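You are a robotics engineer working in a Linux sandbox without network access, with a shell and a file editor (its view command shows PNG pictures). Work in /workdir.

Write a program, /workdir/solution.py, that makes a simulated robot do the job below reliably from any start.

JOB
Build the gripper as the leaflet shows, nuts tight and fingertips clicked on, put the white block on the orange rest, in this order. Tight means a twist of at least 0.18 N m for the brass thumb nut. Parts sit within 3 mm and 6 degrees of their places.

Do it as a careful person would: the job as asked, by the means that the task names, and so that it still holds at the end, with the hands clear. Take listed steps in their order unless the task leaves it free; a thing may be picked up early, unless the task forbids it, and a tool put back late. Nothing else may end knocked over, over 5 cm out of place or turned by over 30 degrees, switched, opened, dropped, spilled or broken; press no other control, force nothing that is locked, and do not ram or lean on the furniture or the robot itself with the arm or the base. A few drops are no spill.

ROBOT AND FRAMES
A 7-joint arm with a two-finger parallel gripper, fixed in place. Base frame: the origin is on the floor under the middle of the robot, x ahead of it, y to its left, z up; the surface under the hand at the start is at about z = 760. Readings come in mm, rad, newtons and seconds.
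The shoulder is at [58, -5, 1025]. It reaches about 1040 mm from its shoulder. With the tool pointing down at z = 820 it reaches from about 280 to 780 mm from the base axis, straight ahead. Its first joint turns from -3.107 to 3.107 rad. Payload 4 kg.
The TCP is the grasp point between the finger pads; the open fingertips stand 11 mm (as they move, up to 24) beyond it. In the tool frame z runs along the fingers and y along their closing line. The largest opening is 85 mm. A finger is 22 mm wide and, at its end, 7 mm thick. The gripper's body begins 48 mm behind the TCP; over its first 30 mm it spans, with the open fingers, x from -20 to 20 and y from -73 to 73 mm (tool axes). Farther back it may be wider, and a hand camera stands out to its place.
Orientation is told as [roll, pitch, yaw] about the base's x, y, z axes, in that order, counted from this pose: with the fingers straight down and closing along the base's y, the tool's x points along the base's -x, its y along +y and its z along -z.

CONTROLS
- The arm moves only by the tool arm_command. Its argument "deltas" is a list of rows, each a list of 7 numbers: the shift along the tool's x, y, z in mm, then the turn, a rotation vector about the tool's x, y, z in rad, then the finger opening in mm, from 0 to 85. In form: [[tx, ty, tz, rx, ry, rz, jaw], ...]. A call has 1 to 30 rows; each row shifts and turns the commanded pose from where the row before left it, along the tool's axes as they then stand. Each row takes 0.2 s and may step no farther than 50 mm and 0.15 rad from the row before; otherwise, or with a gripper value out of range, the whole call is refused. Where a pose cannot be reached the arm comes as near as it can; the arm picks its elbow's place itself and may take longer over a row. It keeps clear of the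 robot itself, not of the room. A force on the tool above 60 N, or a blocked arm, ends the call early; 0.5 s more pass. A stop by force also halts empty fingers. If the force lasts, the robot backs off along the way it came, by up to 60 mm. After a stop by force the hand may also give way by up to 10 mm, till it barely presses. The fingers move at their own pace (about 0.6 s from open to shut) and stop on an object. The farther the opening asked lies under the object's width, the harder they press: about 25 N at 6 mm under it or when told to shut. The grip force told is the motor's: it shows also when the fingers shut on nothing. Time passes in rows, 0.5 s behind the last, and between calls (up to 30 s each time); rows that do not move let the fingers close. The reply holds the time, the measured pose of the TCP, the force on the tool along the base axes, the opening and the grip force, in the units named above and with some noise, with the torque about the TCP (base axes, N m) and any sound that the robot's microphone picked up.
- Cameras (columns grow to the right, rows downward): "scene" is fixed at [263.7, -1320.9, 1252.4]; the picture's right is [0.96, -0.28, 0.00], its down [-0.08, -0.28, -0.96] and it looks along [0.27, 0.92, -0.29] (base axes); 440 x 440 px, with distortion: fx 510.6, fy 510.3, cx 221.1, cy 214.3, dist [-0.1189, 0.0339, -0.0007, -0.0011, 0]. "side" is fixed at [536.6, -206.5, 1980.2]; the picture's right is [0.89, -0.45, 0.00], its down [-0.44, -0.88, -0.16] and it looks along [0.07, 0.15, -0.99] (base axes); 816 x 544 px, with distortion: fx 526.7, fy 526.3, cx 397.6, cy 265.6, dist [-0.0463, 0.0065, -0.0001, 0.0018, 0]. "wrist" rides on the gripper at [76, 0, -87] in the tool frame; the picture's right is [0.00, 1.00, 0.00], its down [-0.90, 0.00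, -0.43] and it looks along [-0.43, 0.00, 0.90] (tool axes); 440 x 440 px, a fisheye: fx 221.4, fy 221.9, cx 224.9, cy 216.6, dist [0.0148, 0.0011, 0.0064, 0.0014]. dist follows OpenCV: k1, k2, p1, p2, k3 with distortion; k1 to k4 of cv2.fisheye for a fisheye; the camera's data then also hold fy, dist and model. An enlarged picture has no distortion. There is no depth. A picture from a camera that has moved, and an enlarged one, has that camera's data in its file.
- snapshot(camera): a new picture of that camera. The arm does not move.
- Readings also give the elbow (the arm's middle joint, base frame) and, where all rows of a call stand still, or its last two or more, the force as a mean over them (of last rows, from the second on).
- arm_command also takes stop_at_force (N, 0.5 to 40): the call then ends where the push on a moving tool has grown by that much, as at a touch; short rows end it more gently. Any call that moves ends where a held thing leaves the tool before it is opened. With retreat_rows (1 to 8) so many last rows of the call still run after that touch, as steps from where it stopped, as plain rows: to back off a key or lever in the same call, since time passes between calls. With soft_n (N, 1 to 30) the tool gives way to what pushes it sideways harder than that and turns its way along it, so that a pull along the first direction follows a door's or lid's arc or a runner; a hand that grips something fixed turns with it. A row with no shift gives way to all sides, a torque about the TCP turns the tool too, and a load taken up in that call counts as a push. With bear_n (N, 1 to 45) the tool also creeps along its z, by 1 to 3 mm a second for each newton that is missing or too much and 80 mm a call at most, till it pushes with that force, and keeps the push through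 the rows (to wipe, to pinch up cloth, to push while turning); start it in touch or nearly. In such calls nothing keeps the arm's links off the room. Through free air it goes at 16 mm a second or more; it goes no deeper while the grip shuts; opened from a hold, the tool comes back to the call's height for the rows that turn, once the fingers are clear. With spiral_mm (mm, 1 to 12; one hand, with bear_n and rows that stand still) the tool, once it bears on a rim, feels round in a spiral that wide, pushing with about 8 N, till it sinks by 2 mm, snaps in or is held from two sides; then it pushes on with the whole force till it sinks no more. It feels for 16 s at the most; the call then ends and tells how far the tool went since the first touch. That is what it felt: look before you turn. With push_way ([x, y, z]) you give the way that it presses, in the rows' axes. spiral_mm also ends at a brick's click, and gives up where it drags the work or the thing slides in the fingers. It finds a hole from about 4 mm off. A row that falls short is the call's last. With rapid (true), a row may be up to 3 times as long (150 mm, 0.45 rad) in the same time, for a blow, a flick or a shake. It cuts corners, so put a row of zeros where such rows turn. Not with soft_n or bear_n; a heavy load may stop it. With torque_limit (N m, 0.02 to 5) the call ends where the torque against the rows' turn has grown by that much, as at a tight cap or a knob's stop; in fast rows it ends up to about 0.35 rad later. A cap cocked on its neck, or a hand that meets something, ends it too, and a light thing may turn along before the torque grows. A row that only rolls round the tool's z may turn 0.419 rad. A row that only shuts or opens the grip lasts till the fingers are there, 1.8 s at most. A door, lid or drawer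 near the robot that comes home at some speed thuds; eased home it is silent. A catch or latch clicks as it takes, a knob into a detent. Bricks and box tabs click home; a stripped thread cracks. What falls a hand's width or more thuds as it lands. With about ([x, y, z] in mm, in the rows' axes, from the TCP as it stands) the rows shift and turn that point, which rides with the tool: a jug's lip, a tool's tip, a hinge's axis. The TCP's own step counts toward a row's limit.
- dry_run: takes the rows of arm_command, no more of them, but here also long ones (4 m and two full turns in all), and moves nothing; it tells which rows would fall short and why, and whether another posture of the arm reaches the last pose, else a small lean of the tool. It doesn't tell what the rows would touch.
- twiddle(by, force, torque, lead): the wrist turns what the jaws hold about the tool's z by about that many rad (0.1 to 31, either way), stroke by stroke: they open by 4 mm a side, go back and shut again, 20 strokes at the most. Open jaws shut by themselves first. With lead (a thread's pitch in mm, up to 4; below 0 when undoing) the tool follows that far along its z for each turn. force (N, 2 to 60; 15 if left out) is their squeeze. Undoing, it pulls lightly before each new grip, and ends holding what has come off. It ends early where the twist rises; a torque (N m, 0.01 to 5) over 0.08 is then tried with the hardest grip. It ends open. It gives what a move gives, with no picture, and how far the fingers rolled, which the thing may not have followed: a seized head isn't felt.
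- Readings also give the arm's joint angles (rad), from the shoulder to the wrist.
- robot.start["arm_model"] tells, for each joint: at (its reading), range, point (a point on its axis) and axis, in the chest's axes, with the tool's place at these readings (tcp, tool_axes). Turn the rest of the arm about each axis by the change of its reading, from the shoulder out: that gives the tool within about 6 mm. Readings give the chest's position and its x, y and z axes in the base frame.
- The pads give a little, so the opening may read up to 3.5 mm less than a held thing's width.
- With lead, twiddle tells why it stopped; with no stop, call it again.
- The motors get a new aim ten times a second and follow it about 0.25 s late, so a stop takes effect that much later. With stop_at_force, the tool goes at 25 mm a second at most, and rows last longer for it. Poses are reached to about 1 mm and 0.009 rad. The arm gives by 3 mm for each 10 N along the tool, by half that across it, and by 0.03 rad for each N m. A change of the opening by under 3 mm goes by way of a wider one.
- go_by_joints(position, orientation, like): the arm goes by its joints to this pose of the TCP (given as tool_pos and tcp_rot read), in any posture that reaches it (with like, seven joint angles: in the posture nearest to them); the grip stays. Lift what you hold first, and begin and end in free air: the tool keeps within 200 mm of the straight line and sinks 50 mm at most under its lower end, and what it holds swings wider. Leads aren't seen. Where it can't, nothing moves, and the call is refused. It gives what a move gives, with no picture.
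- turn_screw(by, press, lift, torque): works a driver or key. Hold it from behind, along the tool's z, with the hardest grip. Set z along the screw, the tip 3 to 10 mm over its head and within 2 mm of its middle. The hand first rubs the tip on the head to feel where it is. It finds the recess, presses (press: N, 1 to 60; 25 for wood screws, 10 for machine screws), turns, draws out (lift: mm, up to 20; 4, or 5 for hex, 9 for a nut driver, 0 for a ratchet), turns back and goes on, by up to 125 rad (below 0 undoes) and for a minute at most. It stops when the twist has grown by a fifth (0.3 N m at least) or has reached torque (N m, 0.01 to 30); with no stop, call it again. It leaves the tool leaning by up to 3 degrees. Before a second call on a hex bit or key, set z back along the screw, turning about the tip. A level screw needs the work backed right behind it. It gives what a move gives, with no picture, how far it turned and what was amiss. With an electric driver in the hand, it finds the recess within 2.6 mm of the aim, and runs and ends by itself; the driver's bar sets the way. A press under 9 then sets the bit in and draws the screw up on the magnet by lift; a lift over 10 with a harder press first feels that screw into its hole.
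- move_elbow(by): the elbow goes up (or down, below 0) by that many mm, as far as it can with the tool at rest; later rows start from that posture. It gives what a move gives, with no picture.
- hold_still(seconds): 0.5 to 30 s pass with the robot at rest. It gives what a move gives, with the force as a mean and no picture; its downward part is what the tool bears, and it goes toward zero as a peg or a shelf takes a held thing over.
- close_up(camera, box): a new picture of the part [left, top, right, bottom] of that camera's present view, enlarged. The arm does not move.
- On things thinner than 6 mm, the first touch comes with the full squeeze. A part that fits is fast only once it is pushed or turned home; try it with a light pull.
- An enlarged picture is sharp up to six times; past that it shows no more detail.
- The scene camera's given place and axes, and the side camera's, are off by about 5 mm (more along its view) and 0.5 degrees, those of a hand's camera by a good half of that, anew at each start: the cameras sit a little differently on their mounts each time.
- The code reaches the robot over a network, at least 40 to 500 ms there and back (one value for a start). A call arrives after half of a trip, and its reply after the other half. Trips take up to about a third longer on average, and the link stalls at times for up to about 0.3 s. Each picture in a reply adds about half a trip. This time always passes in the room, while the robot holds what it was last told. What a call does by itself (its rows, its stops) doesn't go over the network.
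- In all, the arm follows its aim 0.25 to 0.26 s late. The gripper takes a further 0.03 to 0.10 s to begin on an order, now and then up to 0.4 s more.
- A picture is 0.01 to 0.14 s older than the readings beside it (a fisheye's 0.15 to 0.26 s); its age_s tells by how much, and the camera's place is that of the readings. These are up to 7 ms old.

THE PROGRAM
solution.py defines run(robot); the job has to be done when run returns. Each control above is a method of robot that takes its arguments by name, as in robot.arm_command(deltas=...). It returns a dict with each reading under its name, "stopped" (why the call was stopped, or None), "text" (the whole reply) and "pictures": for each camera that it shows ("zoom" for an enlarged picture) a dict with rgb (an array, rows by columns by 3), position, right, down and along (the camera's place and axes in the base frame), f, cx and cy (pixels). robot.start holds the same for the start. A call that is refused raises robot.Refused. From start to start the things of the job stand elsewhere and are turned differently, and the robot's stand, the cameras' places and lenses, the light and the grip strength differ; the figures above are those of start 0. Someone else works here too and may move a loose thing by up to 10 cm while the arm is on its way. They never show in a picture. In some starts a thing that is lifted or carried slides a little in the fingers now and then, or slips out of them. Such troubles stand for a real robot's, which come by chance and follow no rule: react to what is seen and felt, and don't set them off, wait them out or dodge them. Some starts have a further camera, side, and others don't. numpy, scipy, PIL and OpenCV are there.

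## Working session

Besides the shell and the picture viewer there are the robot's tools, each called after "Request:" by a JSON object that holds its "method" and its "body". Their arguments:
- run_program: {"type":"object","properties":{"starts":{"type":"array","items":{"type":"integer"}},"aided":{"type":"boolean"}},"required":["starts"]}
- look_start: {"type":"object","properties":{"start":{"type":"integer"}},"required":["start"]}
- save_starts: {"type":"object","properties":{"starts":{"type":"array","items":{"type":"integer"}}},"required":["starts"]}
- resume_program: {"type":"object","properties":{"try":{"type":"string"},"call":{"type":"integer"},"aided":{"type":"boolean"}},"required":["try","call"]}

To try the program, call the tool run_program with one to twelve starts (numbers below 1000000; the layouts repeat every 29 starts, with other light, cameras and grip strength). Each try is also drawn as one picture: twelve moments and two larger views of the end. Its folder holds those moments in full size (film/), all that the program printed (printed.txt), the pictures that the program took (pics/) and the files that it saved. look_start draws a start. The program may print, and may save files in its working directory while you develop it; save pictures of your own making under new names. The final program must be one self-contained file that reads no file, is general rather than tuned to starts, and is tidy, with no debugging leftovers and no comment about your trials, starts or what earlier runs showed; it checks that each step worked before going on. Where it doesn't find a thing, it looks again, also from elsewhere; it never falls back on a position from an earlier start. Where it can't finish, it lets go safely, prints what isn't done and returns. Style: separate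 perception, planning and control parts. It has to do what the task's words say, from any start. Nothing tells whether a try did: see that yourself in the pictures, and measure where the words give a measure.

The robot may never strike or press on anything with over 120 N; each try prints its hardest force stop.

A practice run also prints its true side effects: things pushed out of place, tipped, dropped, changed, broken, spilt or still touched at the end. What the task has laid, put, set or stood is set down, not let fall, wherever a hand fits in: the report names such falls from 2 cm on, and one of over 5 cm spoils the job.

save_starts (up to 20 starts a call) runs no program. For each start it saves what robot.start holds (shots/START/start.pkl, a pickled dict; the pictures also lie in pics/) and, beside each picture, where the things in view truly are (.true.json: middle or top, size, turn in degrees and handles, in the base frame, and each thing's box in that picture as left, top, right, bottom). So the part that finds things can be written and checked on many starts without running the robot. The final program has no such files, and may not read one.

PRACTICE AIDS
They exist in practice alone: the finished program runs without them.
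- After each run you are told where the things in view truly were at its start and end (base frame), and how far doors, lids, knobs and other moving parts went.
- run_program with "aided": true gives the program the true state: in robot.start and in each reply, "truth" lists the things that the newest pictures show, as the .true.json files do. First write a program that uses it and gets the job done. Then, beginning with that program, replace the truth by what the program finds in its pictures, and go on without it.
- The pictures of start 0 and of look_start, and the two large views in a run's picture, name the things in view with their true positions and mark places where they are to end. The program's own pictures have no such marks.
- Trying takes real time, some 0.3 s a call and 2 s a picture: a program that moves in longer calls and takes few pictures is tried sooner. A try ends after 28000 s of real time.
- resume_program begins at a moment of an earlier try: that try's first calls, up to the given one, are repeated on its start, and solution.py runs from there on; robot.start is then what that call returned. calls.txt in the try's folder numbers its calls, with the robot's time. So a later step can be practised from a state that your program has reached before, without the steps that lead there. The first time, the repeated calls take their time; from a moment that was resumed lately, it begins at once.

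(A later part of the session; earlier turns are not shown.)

```bash
cd /workdir && cat mk && cat src/s00_head.py src/s25_bench.py src/s70_arm.py
```

```text
#!/bin/bash
# mk script.py : dev solution = lib + script ;  mk : final solution
cd /workdir
python - <<'PY'
import glob
open('solution.py','w').write('\n\n\n'.join(open(f).read().strip('\n') for f in sorted(glob.glob('src/s[0-9][0-9]_*.py')))+'\n')
PY
if [ -n "$1" ]; then (echo; echo "import pickle,sys,os,time"; cat src/draw.py "$@") >> solution.py; fi
python -m py_compile solution.py && wc -l solution.py
"""Builds the gripper of the leaflet on its jig and lays the white block on the orange rest.

The file has five parts: geometry helpers, the shapes of the parts, perception (fitting those
shapes to the hand camera's pictures), planning (reach, clearance, grasps) and control.
Lengths are in mm, angles in rad, poses are 4 x 4 matrices in the base frame.
"""
import itertools
from collections import namedtuple
from contextlib import suppress
from functools import cached_property, lru_cache, partial

import cv2
import numpy as np
from scipy.linalg import block_diag
from scipy.ndimage import maximum_filter1d
from scipy.spatial import cKDTree
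from scipy.spatial.transform import Rotation

# ======================================================================================
# Geometry helpers
# ======================================================================================

X, Y, Z = np.eye(3)
DEG = np.pi / 180


def turn(vector):
    """Rotation matrix of a rotation vector."""
    return cv2.Rodrigues(np.asarray(vector, float))[0]


def turn_vector(rotation):
    """Rotation vector of a rotation matrix."""
    return Rotation.from_matrix(rotation[:3, :3]).as_rotvec()


def pose(place=(0, 0, 0), rotation=None):
    out = np.eye(4)
    out[:3, 3] = place
    if rotation is not None:
        out[:3, :3] = rotation
    return out


def flat_pose(x, y, z, yaw=0.0):
    return pose((x, y, z), turn(Z * yaw))


def inverse(frame):
    return pose(-frame[:3, :3].T @ frame[:3, 3], frame[:3, :3].T)


def apply(frame, points):
    return np.asarray(points, float) @ frame[:3, :3].T + frame[:3, 3]


def shifted(frame, offset):
    """The frame moved by an offset that is given in base axes."""
    return pose(frame[:3, 3] + offset, frame[:3, :3])


def turned_about(frame, vector, pivot):
    """The frame turned by a rotation vector (base axes) about a point."""
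    rotation = turn(vector)
    return pose(pivot + rotation @ (frame[:3, 3] - pivot), rotation @ frame[:3, :3])


def nearest_on_path(path, point):
    """The pose on a path of straight legs that is nearest to a point."""
    poses = []
    for start, end in zip(path, path[1:]):
        leg = end[:3, 3] - start[:3, 3]
        share = np.clip((point - start[:3, 3]) @ leg / max(leg @ leg, 1e-9), 0, 1)
        poses.append(start @ pose(share * leg @ start[:3, :3], turn(share * turn_vector(inverse(start) @ end))))
    return min(poses, key=lambda frame: length(frame[:3, 3] - point))


def length(vector):
    return float(np.linalg.norm(vector))


def dot(a, b):
    return np.sum(a * b, axis=-1)


def unit(vector):
    vector = np.asarray(vector, float)
    return vector / np.maximum(np.linalg.norm(vector, axis=-1, keepdims=True), 1e-9)


def wrap(angle):
    return (angle + np.pi) % (2 * np.pi) - np.pi


def heading(vector):
    return float(np.arctan2(vector[1], vector[0]))


def angle_between(a, b):
    return float(np.arccos(np.clip(unit(a) @ unit(b), -1, 1)))


def shortest_turn(a, b):
    """Rotation vector that brings direction a to direction b."""
    axis = np.cross(a, b)
    if length(axis) < 1e-9:
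        axis = np.cross(a, X if abs(unit(a)[0]) < 0.9 else Y)
    return unit(axis) * angle_between(a, b)


def axes_along(z_axis, x_hint):
    """Right-handed axes with the given z and with x as near to the hint as can be."""
    z_axis = unit(z_axis)
    y_axis = unit(np.cross(z_axis, x_hint))
    return np.column_stack([np.cross(y_axis, z_axis), y_axis, z_axis])


# ======================================================================================
# Perception: the jig and the camera's mount
# ======================================================================================

def lens_pixels(picture, points):
    """Where points show in a whole (distorted) picture."""
    local = apply(inverse(camera_pose(picture)), np.atleast_2d(points))
    dist, off_axis = np.asarray(picture["dist"], float), np.maximum(np.hypot(local[:, 0], local[:, 1]), 1e-9)
    if picture["model"] == "fisheye":
        angle = np.arctan2(off_axis, local[:, 2])
        spread = angle * np.polyval(np.r_[dist[::-1], 1], angle ** 2)
    else:
        slope = off_axis / np.maximum(local[:, 2], 1e-3)
        spread = slope * np.polyval([dist[4], dist[1], dist[0], 1], np.minimum(slope ** 2, 2.0))
    scale = np.array([picture["f"], picture["fy"]]) * (spread / off_axis)[:, None]
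    return np.array([picture["cx"], picture["cy"]]) + scale * local[:, :2]


class Chart:
    """A level, rectangular piece of the room, divided into square cells."""

    def __init__(self, frame, half_x, half_y, cell):
        self.frame, self.half, self.cell = frame, np.array([half_x, half_y], float), cell
        columns, rows = np.meshgrid(*(np.arange(int(2 * half / cell) + 1) for half in self.half))
        self.points = self.places(np.dstack([columns, rows]))

    def places(self, cells):
        flat = np.asarray(cells, float) * self.cell - self.half
        return apply(self.frame, np.concatenate([flat, np.zeros_like(flat[..., :1])], axis=-1))

    def cells(self, points):
        return (apply(inverse(self.frame), points)[..., :2] + self.half) / self.cell

    def painted(self, rgb, project):
        """The chart in the colours of a picture (black outside it), given how points map to its pixels."""
        pixels = project(self.points.reshape(-1, 3)).reshape(*self.points.shape[:2], 2)
        pixels = np.clip(pixels, -10, 5000).astype(np.float32)
        return cv2.remap(np.ascontiguousarray(rgb), pixels[..., 0], pixels[..., 1], cv2.INTER_LINEAR)

    def rectangles(self, mask):
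        """The mask's patches as (frame with x along the longer side, length, width, fill)."""
        found = []
        for contour in cv2.findContours(mask.astype(np.uint8), cv2.RETR_EXTERNAL, cv2.CHAIN_APPROX_SIMPLE)[0]:
            if len(contour) < 4:
                continue
            corners = self.places(cv2.boxPoints(cv2.minAreaRect(contour)))
            sides = sorted([corners[1] - corners[0], corners[2] - corners[1]], key=length)
            fill = cv2.contourArea(contour) * self.cell ** 2 / max(length(sides[0]) * length(sides[1]), 1.0)
            found.append((flat_pose(*corners.mean(0), heading(sides[1])),
                          length(sides[1]) + self.cell, length(sides[0]) + self.cell, fill))
        return found


def hue_saturation_value(rgb):
    """Hue in degrees, saturation and value from 0 to 1."""
    return cv2.split(cv2.cvtColor(rgb.astype(np.float32) / 255, cv2.COLOR_RGB2HSV))


def opened(mask, size):
    """A mask without what is thinner than a size."""
    return cv2.morphologyEx(mask.astype(np.uint8), cv2.MORPH_OPEN, np.ones((size, size), np.uint8))


def orange_rests(rgb, project, table_z):
    """Where a picture shows something like the orange rest: (misfit, frame), best first."""
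    chart = Chart(flat_pose(300, 0, table_z + DECK_Z), 550, 850, 2.0)
    hue, saturation, value = hue_saturation_value(chart.painted(rgb, project))
    found = []
    for least_saturation in (0.55, 0.35):
        orange = (hue > 10) & (hue < 45) & (saturation > least_saturation) & (value > 0.45)
        for frame, long_side, short_side, fill in chart.rectangles(orange):
            misfit = abs(long_side - REST_SIZE[0]) / 20 + abs(short_side - REST_SIZE[1]) / 14 + max(0, 0.8 - fill) * 5
            if misfit < 2:
                found.append((misfit + 0.55 - least_saturation, frame))
    return sorted(found, key=lambda entry: entry[0])


def level_springs(hold_height):
    """Springs for fit_pose that keep a thing level, and maybe at its height."""
    return np.diag([0, 0, 1e5 if hold_height else 0, 1e9, 1e9, 0])


def fit_jig_roughly(views, rest):
    """The jig's pose and its support, from where the orange rest seems to be."""
    fits = []
    for yaw in (0, np.pi):
        guess = rest @ flat_pose(0, 0, 0, yaw) @ pose(-REST_MIDDLE)
        for offset in ((0, 0, 0), (12, 0, 0), (-12, 0, 0), (0, 12, 0), (0, -12, 0)):
            frame = fit_pose(views, JIG, guess @ pose(offset), 12, springs=level_springs(False), rounds=12)
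            fits.append((support(views, JIG, frame), frame))
            if fits[-1][0] > 0.45:
                return fits[-1]
    return max(fits, key=lambda fit: fit[0])


def guess_mount(views, jig):
    """A first guess of the camera's true seat on the hand, and of the jig's pose, from where each picture has it."""
    rows, shifts = [0.05 * np.eye(6)[3:]], [np.zeros(3)]
    for view in views:
        view.frame = view.told
        fits = [fit_pose([view], JIG, shifted(jig, offset), 9, springs=np.diag([0, 0, 0, 1e9, 1e9, 1e7]), rounds=12)
                for offset in (0 * X, 7 * X, -7 * X, 7 * Y, -7 * Y)]
        best = max(fits, key=partial(support, [view], JIG))
        trust = support([view], JIG, best) ** 2
        rows.append(trust * np.c_[np.eye(3), -view.told[:3, :3]])
        shifts.append(trust * (best[:3, 3] - jig[:3, 3]))
    step = np.linalg.lstsq(np.vstack(rows), np.concatenate(shifts), rcond=None)[0]
    return pose(step[3:]), shifted(jig, step[:3])


def calibrate(views, mount, jig, hold_height):
    """Fits the camera's true seat on the hand, and the jig's pose, to pictures from several sides."""
    springs = np.diag(np.r_[np.diag(level_springs(hold_height)), [2.0] * 3, [5e5] * 3])
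    for reach in (14, 12, 10, 8, 6, 5, 4, 3, 2.5, 2, 2, 2):
        rows, offsets, weights = [], [], []
        for view in views:
            view.frame = view.told @ mount
            matches = match_edges(view, JIG, jig, reach, limit=1200)
            if matches is None:
                continue
            pull = pixel_pull(view, matches)
            camera_pull, local = pull @ view.frame[:3, :3], apply(inverse(view.frame), matches.points)
            rows.append(np.c_[pull, np.cross(matches.points - jig[:3, 3], pull),
                              -camera_pull, -np.cross(local, camera_pull)])
            offsets.append(matches.offsets)
            weights.append(matches.weights * matches.strength ** 2)
        strain = np.r_[np.zeros(6), mount[:3, 3], turn_vector(mount)]
        step = robust_step(np.vstack(rows), np.concatenate(offsets), np.concatenate(weights),
                           0.6 * reach, springs, strain)
        jig = shifted(turned_about(jig, step[3:6], jig[:3, 3]), step[:3])
        mount = mount @ pose(step[6:9], turn(step[9:]))
    for view in views:
        view.frame = view.told @ mount
    return mount, jig


# ======================================================================================
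# Control: the arm and its camera
# ======================================================================================

class Setback(Exception):
    """A step did not work out; the caller may try it another way."""

    tries_used = 1


class Impasse(Setback):
    """A whole search did not bring a part to light, or a way to take it."""

    tries_used = 4


class Unreachable(Setback):
    """The arm refused a move."""


class Arm:
    """Moves the tool, and keeps track of the pose that it was last told to take."""

    def __init__(self, robot):
        self.robot, self.reading = robot, robot.start
        self.reach = Reach(robot.start)
        self.aim, self.jaw, self.heard = self.pose, WIDEST, ""

    @property
    def pose(self):
        return pose(self.reading["tool_pos"], Rotation.from_euler("xyz", self.reading["tcp_rot"]).as_matrix() @ DOWN)

    @property
    def width(self):
        return self.reading["width"]

    @property
    def joints(self):
        return np.array(self.reading["joint angles"], float)

    @property
    def is_gripping(self):
        return self.reading["grip_force"] > 3.5 and self.width > 2

    def mean_force(self):
        return np.array(self.call("arm_command", deltas=self.still_rows(2))["mean force"], float)

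    def call(self, control, **arguments):
        try:
            self.reading = getattr(self.robot, control)(**arguments)
        except self.robot.Refused as refusal:
            raise Unreachable(f"the arm refused a move ({refusal})") from refusal
        self.heard += self.reading.get("heard", "")
        return self.reading

    def rows(self, path, step=45.0, angle_step=0.14):
        rows, here = [], self.aim
        for goal in path:
            shift, spin = goal[:3, 3] - here[:3, 3], turn_vector(here[:3, :3].T @ goal[:3, :3])
            count = int(max(length(shift) / step, length(spin) / angle_step)) + 1
            for done in range(count):
                axes = here[:3, :3] @ turn(spin * done / count)
                rows.append([*map(float, np.r_[axes.T @ shift, spin] / count), float(self.jaw)])
            here = goal
        return rows

    def still_rows(self, count):
        return [[0.0] * 6 + [float(self.jaw)]] * count

    def follow(self, path, step=45.0, pause=0, **options):
        """Goes along the poses; tells whether it came to their end."""
        rows = self.rows(path, step) + self.still_rows(pause)
        for first in range(0, len(rows), 30):
            reply = self.call("arm_command", deltas=rows[first:first + 30], **options)
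            if reply["stopped"] or any("out of reach" in key for key in reply):
                start = self.aim
                self.rest()
                if "as much as was asked" in (reply["stopped"] or ""):
                    self.aim = nearest_on_path([start, *path], self.aim[:3, 3])
                return False
        self.aim = path[-1]
        return True

    def move(self, path, step=45.0, pause=0):
        if not self.follow(path, step, pause):
            raise Setback("the arm did not get where it was sent")

    def rest(self):
        """Lets the arm come to rest, and counts further moves from where it then stands."""
        self.call("hold_still", seconds=0.5)
        self.aim = self.pose

    def set_jaw(self, opening):
        self.jaw = float(np.clip(opening, 0, WIDEST))
        self.call("arm_command", deltas=self.still_rows(1))

    def twiddle(self):
        """Turns a nut on for a while, and ends with the fingers open. Tells whether it came tight."""
        reply = self.call("twiddle", by=31, force=15, torque=TIGHT, lead=1.0)
        self.jaw = self.width
        self.rest()
        return "rose to the torque" in (reply["stopped"] or "")

    def go_by_joints(self, goal):
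        angles = Rotation.from_matrix(goal[:3, :3] @ DOWN).as_euler("xyz")
        reply = self.call("go_by_joints", position=goal[:3, 3].tolist(), orientation=angles.tolist(),
                          like=self.reach.joints(goal).tolist())
        self.aim = goal
        if reply["stopped"]:
            self.rest()
            raise Setback("the arm was stopped on its way")

    def swing_to(self, goal):
        """Goes through free air into the posture with the elbow up: by the joints, or else pose by pose."""
        try:
            self.go_by_joints(goal)
        except Unreachable:
            if not self.follow([*self.reach.sweep(self.joints, goal)[1:-1], goal]):
                raise
            with suppress(Unreachable):
                self.go_by_joints(goal)


class Camera:
    """The hand camera."""

    def __init__(self, arm):
        self.arm, self.lens = arm, arm.robot.start["pictures"]["wrist"]
        self.mount = np.eye(4)
        self._seats = [inverse(arm.pose) @ camera_pose(self.lens)]

    @property
    def seat(self):
        """The camera's told pose in the tool's frame, averaged over all readings."""
        seats = np.array(self._seats)
        return pose(seats[:, :3, 3].mean(0), Rotation.from_matrix(seats[:, :3, :3]).mean().as_matrix())

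    def zoom(self, target, radius, blockers=()):
        """An enlarged picture of a ball round the target."""
        local = apply(inverse(self.arm.pose @ self.seat @ self.mount), target)
        ring = local + np.array(circle(0, 0, radius)) @ axes_along(local, X)[:, :2].T
        slopes = ring[:, :2] / np.maximum(ring[:, 2:], 0.3 * length(local))
        middle, half = (slopes.max(0) + slopes.min(0)) / 2, max(np.ptp(slopes, axis=0).max() / 2, 0.16)
        window = np.c_[middle + rectangle(-half, half, -half, half), np.ones(4)]
        corners = lens_pixels(self.lens, apply(camera_pose(self.lens), window))
        size = np.array(self.lens["rgb"].shape[1::-1])
        low = np.clip([corners[[0, 3], 0].max(), corners[:2, 1].max()], 0, size - 40)
        high = np.clip([corners[1:3, 0].min(), corners[2:, 1].min()], low + 40, size)
        picture = self.arm.robot.close_up(camera="wrist", box=np.rint(np.r_[low, high]).astype(int).tolist())
        view = View(picture["pictures"]["zoom"], self.mount, blockers)
        view.coarsen(target, 0.3)
        self._seats.append(inverse(self.arm.pose) @ view.told)
        view.tool = view.told @ inverse(self.seat)
        view.blockers.append((hand_shape(int(round(self.arm.width))), view.tool))
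        return view
```

```bash
cd /workdir && cat src/s80_build.py src/s85_job.py src/s90_run.py
```

```text
class Load(namedtuple("Load", "kind in_tool width opening")):
    """A part in the hand: its pose in the tool's frame, its width there, and how far the fingers open to let it go."""

    @property
    def grip(self):
        return Grip(inverse(self.in_tool), self.width, 0.0)


class Handler:
    """Takes parts up, lowers them onto their places and lets them go."""

    APPROACH = 30.0

    def __init__(self, scout):
        self.scout, self.pilot, self.arm, self.bench = scout, scout.pilot, scout.arm, scout.bench
        self.load, self.failed_tools = None, []

    def planner(self, but=None):
        slack = 0.0 if self.load is None else 1.0
        return Planner(self.arm.reach, self.bench.ground, self.bench.things(but), self.failed_tools, slack)

    def held_pose(self):
        return self.arm.pose @ self.load.in_tool

    def tool_for(self, goal):
        return goal @ inverse(self.load.in_tool)

    def height_over(self, goal):
        return self.arm.pose[2, 3] - self.tool_for(goal)[2, 3]

    def check_hold(self):
        if not self.arm.is_gripping:
            raise Setback("it slipped out of the fingers")

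    def withdraw(self):
        """Draws the hand back from a part, and out from between the jig's posts."""
        path = [shifted(self.arm.aim, self.APPROACH * way_out(self.arm.aim))]
        rise = self.bench.jig[2, 3] + STUD_TOP + 15 - path[0][2, 3]
        if rise > 0 and self.bench.is_over_jig(path[0][:3, 3], 60):
            path.append(shifted(path[0], rise * Z))
        self.arm.move(path, step=10)

    def close_on(self, part, carry):
        """Grips a part where it lies."""
        arm, grip = self.arm, carry.grip
        tool, arm.jaw = carry.start.frame @ grip.tool, carry.start.opening
        self.failed_tools.append(tool)
        self.pilot.go(shifted(tool, self.APPROACH * way_out(tool)))
        tool = self.scout.confirm(part) @ tool
        if arm.follow([shifted(tool, self.APPROACH * way_out(tool)), tool], step=2.5, stop_at_force=4):
            arm.set_jaw(max(grip.width - part.kind.squeeze, 1.0))
            if arm.is_gripping and -4 < arm.width - grip.width < 1.5:
                miss = apply(inverse(arm.pose), tool[:3, 3]) * (1, 0, 1)
                self.load = Load(part.kind, pose(miss) @ inverse(grip.tool), grip.width, carry.end.opening)
                self.failed_tools.pop()
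                return
            arm.set_jaw(max(carry.start.opening, arm.width + 4))
        elif arm.pose[2, 3] - tip_reach(arm.width) < apply(part.frame, part.kind.solid.corners)[:, 2].max() + 3:
            self.bench.note_touch(arm.pose, arm.width)
        self.withdraw()
        raise Setback("the fingers did not get a good hold of it")

    def take(self, part, carry):
        """Grips a part and lifts it; one that lies under a piece of the jig is first drawn out from there."""
        arm, shift = self.arm, None
        if self.bench.is_over_jig(part.frame[:3, 3], 30) and part.frame[2, 3] < self.bench.jig[2, 3] + PLATE_Z:
            shift = self.planner().sidestep(part.kind, part.frame, carry.grip)
        self.close_on(part, carry)
        if shift is None:
            arm.move([shifted(arm.aim, 4 * Z)], step=2)
            arm.move([shifted(arm.aim, self.APPROACH * Z)], step=10)
        elif not arm.follow([shifted(arm.aim, offset) for offset in (Z, shift + Z, shift + 80 * Z)], step=3,
                            stop_at_force=4):
            self.set_down_here()
            raise Setback("it caught on the jig")
        self.check_hold()

    def push(self, tool, stroke):
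        """Shoves a part along with the shut fingers."""
        arm = self.arm
        arm.set_jaw(0)
        self.pilot.go(shifted(tool, self.APPROACH * Z))
        if arm.follow([tool], step=2.5, stop_at_force=3):
            arm.follow([shifted(tool, stroke)], step=3, stop_at_force=5)
            arm.move([tool], step=6)
        self.withdraw()

    def hover(self, goal, height):
        """Brings the held part over a goal, and looks how it sits in the hand."""
        self.pilot.go(shifted(self.tool_for(goal), height * Z), self.load)
        self.check_hold()
        self.load = self.scout.in_hand(self.load)

    def let_go(self):
        self.arm.set_jaw(self.load.opening)
        self.load = None
        self.withdraw()

    def lay_down(self, goal):
        self.hover(goal, 20)
        tool = self.tool_for(goal)
        if self.arm.follow([shifted(tool, 20 * Z), shifted(tool, 8 * Z)], step=4, stop_at_force=3):
            self.arm.follow([shifted(tool, -5 * Z)], step=1.0, stop_at_force=2.5)
        laid = Sighting(self.load.kind, self.held_pose(), 1.0, 1e3)
        self.let_go()
        self.bench.note_glimpses([laid])

    def put_aside(self):
        """Lays the held part on a mat, whichever way up that can be done."""
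        kind, planner = self.load.kind, self.planner()
        for postures in (upright_postures(kind), side_postures(kind), [(DOWN @ self.load.in_tool[:3, :3], 0.0)]):
            station = planner.put_down(kind, self.load.grip,
                                       *planner.resting_places(kind, self.arm.aim[:3, 3], postures, spots=4))
            if station:
                self.load = self.load._replace(opening=station.opening)
                return self.lay_down(station.frame)
        raise Setback("there is no place to put it down")

    def set_down_here(self):
        """Lowers the held part onto whatever is under it, and lets it go."""
        depth = self.arm.aim[2, 3] - self.bench.ground.table_z
        self.arm.follow([shifted(self.arm.aim, -depth * Z)], step=3, stop_at_force=3)
        self.let_go()

    def steer_to(self, tool):
        """Goes to a pose, and trims away what the readings show to be left of the way."""
        arm = self.arm
        if arm.follow([tool], step=3, pause=1, stop_at_force=5):
            for _ in range(3):
                miss = (tool[:3, 3] - arm.pose[:3, 3]) * (1, 1, 0)
                if length(miss) < 0.45:
                    break
                arm.move([shifted(arm.aim, 0.8 * miss)], pause=1)

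    def slide_down(self, goal):
        """Lowers the held part, giving way to its guides, till it bears. Tells how far over the goal that is."""
        arm = self.arm
        for _ in range(6):
            arm.follow([shifted(arm.aim, -Z * (self.height_over(goal) + 1.8))], step=1.2, stop_at_force=5)
            stuck_at = self.height_over(goal)
            if stuck_at < 1.0:
                break
            for _ in range(4):
                force = arm.mean_force()
                arm.move([shifted(arm.aim, force * (0.15, 0.15, 0) - Z * np.clip(0.3 * (7 - force[2]), -1, 1.5))])
                if self.height_over(goal) < max(stuck_at - 1.5, 1.0):
                    break
            else:
                break
        return self.height_over(goal)

    def insert(self, goal, travel):
        """Slides the held part down its guides to the goal; after a first try, well into them will do."""
        arm, kind = self.arm, self.load.kind
        arm.heard = ""
        for tries, offset in enumerate([(0, 0), (0, 0)] + circle(0, 0, 1.1)[::6]):
            self.hover(goal, travel + 14)
            station = self.planner().put_down(kind, self.load.grip, goal[None])
            if station is None:
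                raise Setback("it has shifted too far in the fingers")
            self.load = self.load._replace(opening=station.opening)
            self.steer_to(shifted(self.tool_for(goal), np.r_[offset, travel + 1.5]))
            self.slide_down(goal)
            self.check_hold()
            self.load = self.scout.in_hand(self.load)
            height = np.clip((self.held_pose() - goal)[2, 3], -3, max(1.8, min(0.4 * travel, 4.0) * (tries > 0)))
            if "snap" in arm.heard or misfit(kind, self.held_pose(), shifted(goal, height * Z)) < 0.7:
                return
            arm.move([shifted(arm.aim, Z * (self.tool_for(goal)[2, 3] + travel + 14 - arm.aim[2, 3]))], step=4)
        raise Setback("it does not go onto its place")

    def click_on(self, goal):
        """Presses a fingertip that stands on its tab home, harder and harder till it snaps."""
        arm, tool = self.arm, self.tool_for(goal)
        for depth in (2, 4, 7, 10):
            if "snap" not in arm.heard:
                arm.move([shifted(arm.aim, Z * (tool[2, 3] - depth - arm.aim[2, 3]))], step=1.0)
        if "snap" not in arm.heard:
            arm.move([shifted(tool, 25 * Z)], step=3)
            raise Setback("it did not click")
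        arm.move([shifted(arm.aim, Z * (arm.pose[2, 3] - arm.aim[2, 3]))], step=3, pause=1)

    def nudge(self, shift):
        """Moves a held part a little way along the level, as far as it goes easily."""
        self.arm.follow([shifted(self.arm.aim, shift * (1, 1, 0))], step=0.5, pause=1, stop_at_force=4)

    def tighten(self, nut, seat):
        """Runs down a nut that stands on its stud, and tightens it. Tells whether it came tight."""
        arm, width = self.arm, NUT.pinches[0].width
        tool = pose(np.r_[seat[:2, 3], nut[2, 3] + 4.5 + tip_reach(width)],
                    turn(Z * arm.reach.easy_yaw(seat[:3, 3])) @ DOWN)
        arm.jaw, is_tight = width + 10, False
        self.pilot.go(shifted(tool, 25 * Z))
        if arm.follow([tool], step=2.5, stop_at_force=4):
            for _ in range(4):
                if not is_tight and arm.pose[2, 3] - tip_reach(width) > seat[2, 3] + 3.5:
                    is_tight = arm.twiddle()
        self.withdraw()
        return is_tight


class Builder:
    """Works through the steps of the leaflet, and checks each one before the next."""

    def __init__(self, robot):
        self.arm, self.bench = Arm(robot), Bench()
        self.pilot = Pilot(self.arm, self.bench)
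        self.scout = Scout(self.pilot)
        self.handler = Handler(self.scout)
        self.moves, self.upset_at, self.flaws = 0, None, []

    def prepare(self):
        self.persist("finding the jig", self.scout.find_jig, 2)
        self.persist("looking over the parts", self.scout.survey, 3)

    def build(self):
        for step in STEPS[len(self.bench.seated):]:
            self.complete(step)

    def complete(self, step):
        self.moves, self.handler.failed_tools = 0, []
        part = self.persist(f"fitting the {step.kind.name}", partial(self.place, step), 12)
        if step.kind is NUT:
            part = self.persist("tightening the thumb nut", partial(self.tighten, step), 4)
        elif step.kind is FINGERTIP:
            part = self.persist("centring the fingertip", partial(self.centre, step, part), 3)
        self.bench.seated.append(part)

    def persist(self, work, attempt, tries):
        """Repeats an attempt until it ends without a setback."""
        while tries > 0:
            try:
                self.tidy_up()
                return attempt()
            except Setback as setback:
                tries -= setback.tries_used
                print(f"Setback in {work}: {setback}.")
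            except (ValueError, IndexError, cv2.error) as error:
                tries -= 1
                print(f"Setback in {work}: the pictures or readings could not be used ({error}).")
        raise Setback(f"{work} did not work out")

    def tidy_up(self):
        """After a setback: lays aside what is still held, and looks again where things may have moved."""
        handler = self.handler
        if handler.load and self.arm.is_gripping:
            handler.put_aside()
        elif handler.load:
            self.bench.tumbled.add(handler.load.kind)
            self.upset_at, handler.load = middle_of(handler.load.kind, handler.held_pose()), None
            handler.withdraw()
        if self.upset_at is not None:
            place, self.upset_at = self.upset_at, None
            self.scout.glimpse([self.scout.overview(place)])
            if self.bench.is_over_jig(place, 60):
                step = STEPS[len(self.bench.seated)]
                self.scout.check_seat(step)
                if not any(self.bench.is_over_jig(part.frame[:3, 3]) for part in self.bench.examined):
                    self.scout.search_jig(step.kind)

    def take(self, part, carry):
        self.upset_at = middle_of(part.kind, part.frame)
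        self.bench.forget(part)
        self.handler.take(part, carry)
        self.upset_at, self.bench.felt = None, []

    def fetch(self, kind, seat):
        """Takes up a part so that it can go onto the seat; one that lies badly is first laid out on a mat."""
        for _ in range(5):
            part = self.scout.locate(kind)
            planner = self.handler.planner(but=part)
            carry = planner.to_seat(kind, part.frame, seat)
            detour = planner.to_mat(kind, part.frame) if carry is None or carry.cost > 2.2 + self.moves else None
            if detour and (carry is None or detour.cost < carry.cost + 0.5):
                self.moves += 1
                self.take(part, detour)
                self.handler.lay_down(detour.end.frame)
                self.bench.tumbled.add(kind)
            elif carry:
                self.take(part, carry)
                return carry.end.frame
            else:
                self.push_out(part, planner.push(kind, part.frame, self.bench.jig))
        raise Setback("it cannot be brought to lie well")

    def push_out(self, part, push):
        """Pushes a part into the open, and looks where it has come to lie."""
        self.bench.forget(part)
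        self.bench.felt = []
        if push is None:
            raise Impasse("it cannot be taken as it lies")
        self.handler.push(*push)
        self.upset_at = middle_of(part.kind, part.frame)
        self.tidy_up()

    def seat_for(self, step):
        """Where a part goes: a nut as far as its thread, a fingertip to its finger, which has some play."""
        bench = self.bench
        if step.kind is not FINGERTIP:
            return shifted(bench.jig @ step.seat, THREAD_LENGTH * (step.kind is NUT) * Z)
        kind = LEFT_FINGER if step.seat[1, 3] > 0 else RIGHT_FINGER
        number = [earlier.kind for earlier in STEPS].index(kind)
        bench.seated[number] = self.scout.inspect(kind, bench.jig @ STEPS[number].seat)
        return bench.seated[number].frame @ inverse(STEPS[number].seat) @ step.seat

    def place(self, step):
        """Brings a part to its seat, and returns its sighting there."""
        kind, handler = step.kind, self.handler
        seat = self.seat_for(step)
        goal = self.fetch(kind, seat)
        if kind is FINGERTIP:
            handler.insert(shifted(goal, SNAP_TRAVEL * Z), step.travel - SNAP_TRAVEL)
            handler.click_on(goal)
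            handler.nudge(middle_of(kind, self.bench.jig @ step.seat) - middle_of(kind, handler.held_pose()))
            handler.let_go()
            return Sighting(kind, seat, 0.0, 0.0)
        handler.insert(goal, step.travel - THREAD_LENGTH * (kind is NUT))
        handler.let_go()
        self.upset_at = middle_of(kind, seat)
        part = self.scout.inspect(kind, seat)
        if part.grade < 0.35 or misfit(kind, part.frame, seat) > 0.8:
            raise Setback("it does not sit right")
        self.upset_at = None
        return part

    def tighten(self, step):
        seat = self.bench.jig @ step.seat
        is_tight = self.handler.tighten(self.scout.inspect(NUT, seat).frame, seat)
        nut = self.scout.inspect(NUT, seat)
        if not is_tight or misfit(NUT, nut.frame, seat) > 0.8:
            raise Setback("it is not tight on the cover yet")
        return nut

    def centre(self, step, tip):
        """Checks a clicked fingertip, and shifts it with its finger if that stands askew in its play."""
        seat = self.bench.jig @ step.seat
        for nudges in range(3):
            tip = self.scout.inspect(FINGERTIP, tip.frame)
            carry = self.handler.planner().to_seat(FINGERTIP, tip.frame, seat)
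            if misfit(FINGERTIP, tip.frame, seat) < 0.6 or nudges == 2 or carry is None:
                break
            with suppress(Setback):
                self.handler.close_on(tip, carry)
                self.handler.nudge(middle_of(FINGERTIP, seat) - middle_of(FINGERTIP, tip.frame))
                self.handler.let_go()
        if tip.grade < 0.35 or misfit(FINGERTIP, tip.frame, seat) > 1:
            self.flaws.append("a fingertip has clicked but is not seen on its place")
        return tip

    def leave(self):
        """Lets go of what is still held, and lifts the hand clear."""
        handler = self.handler
        for action in (handler.put_aside, handler.set_down_here):
            with suppress(Setback):
                if handler.load and self.arm.is_gripping:
                    action()
        with suppress(Setback):
            self.arm.move([self.pilot.airspace().raised(self.arm.aim, self.bench.ground.table_z + 240)])

    def report(self):
        left = ", ".join(step.kind.name for step in STEPS[len(self.bench.seated):])
        faults = self.flaws + ([f"still to be fitted: {left}"] if left else [])
        return f"Not done: {'; '.join(faults)}." if faults else "The gripper is built and the block is on its rest."


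def run(robot):
    builder = Builder(robot)
    try:
        builder.prepare()
        builder.build()
    except Setback as setback:
        print(f"Stopped: {setback}.")
    builder.leave()
    print(builder.report())
```

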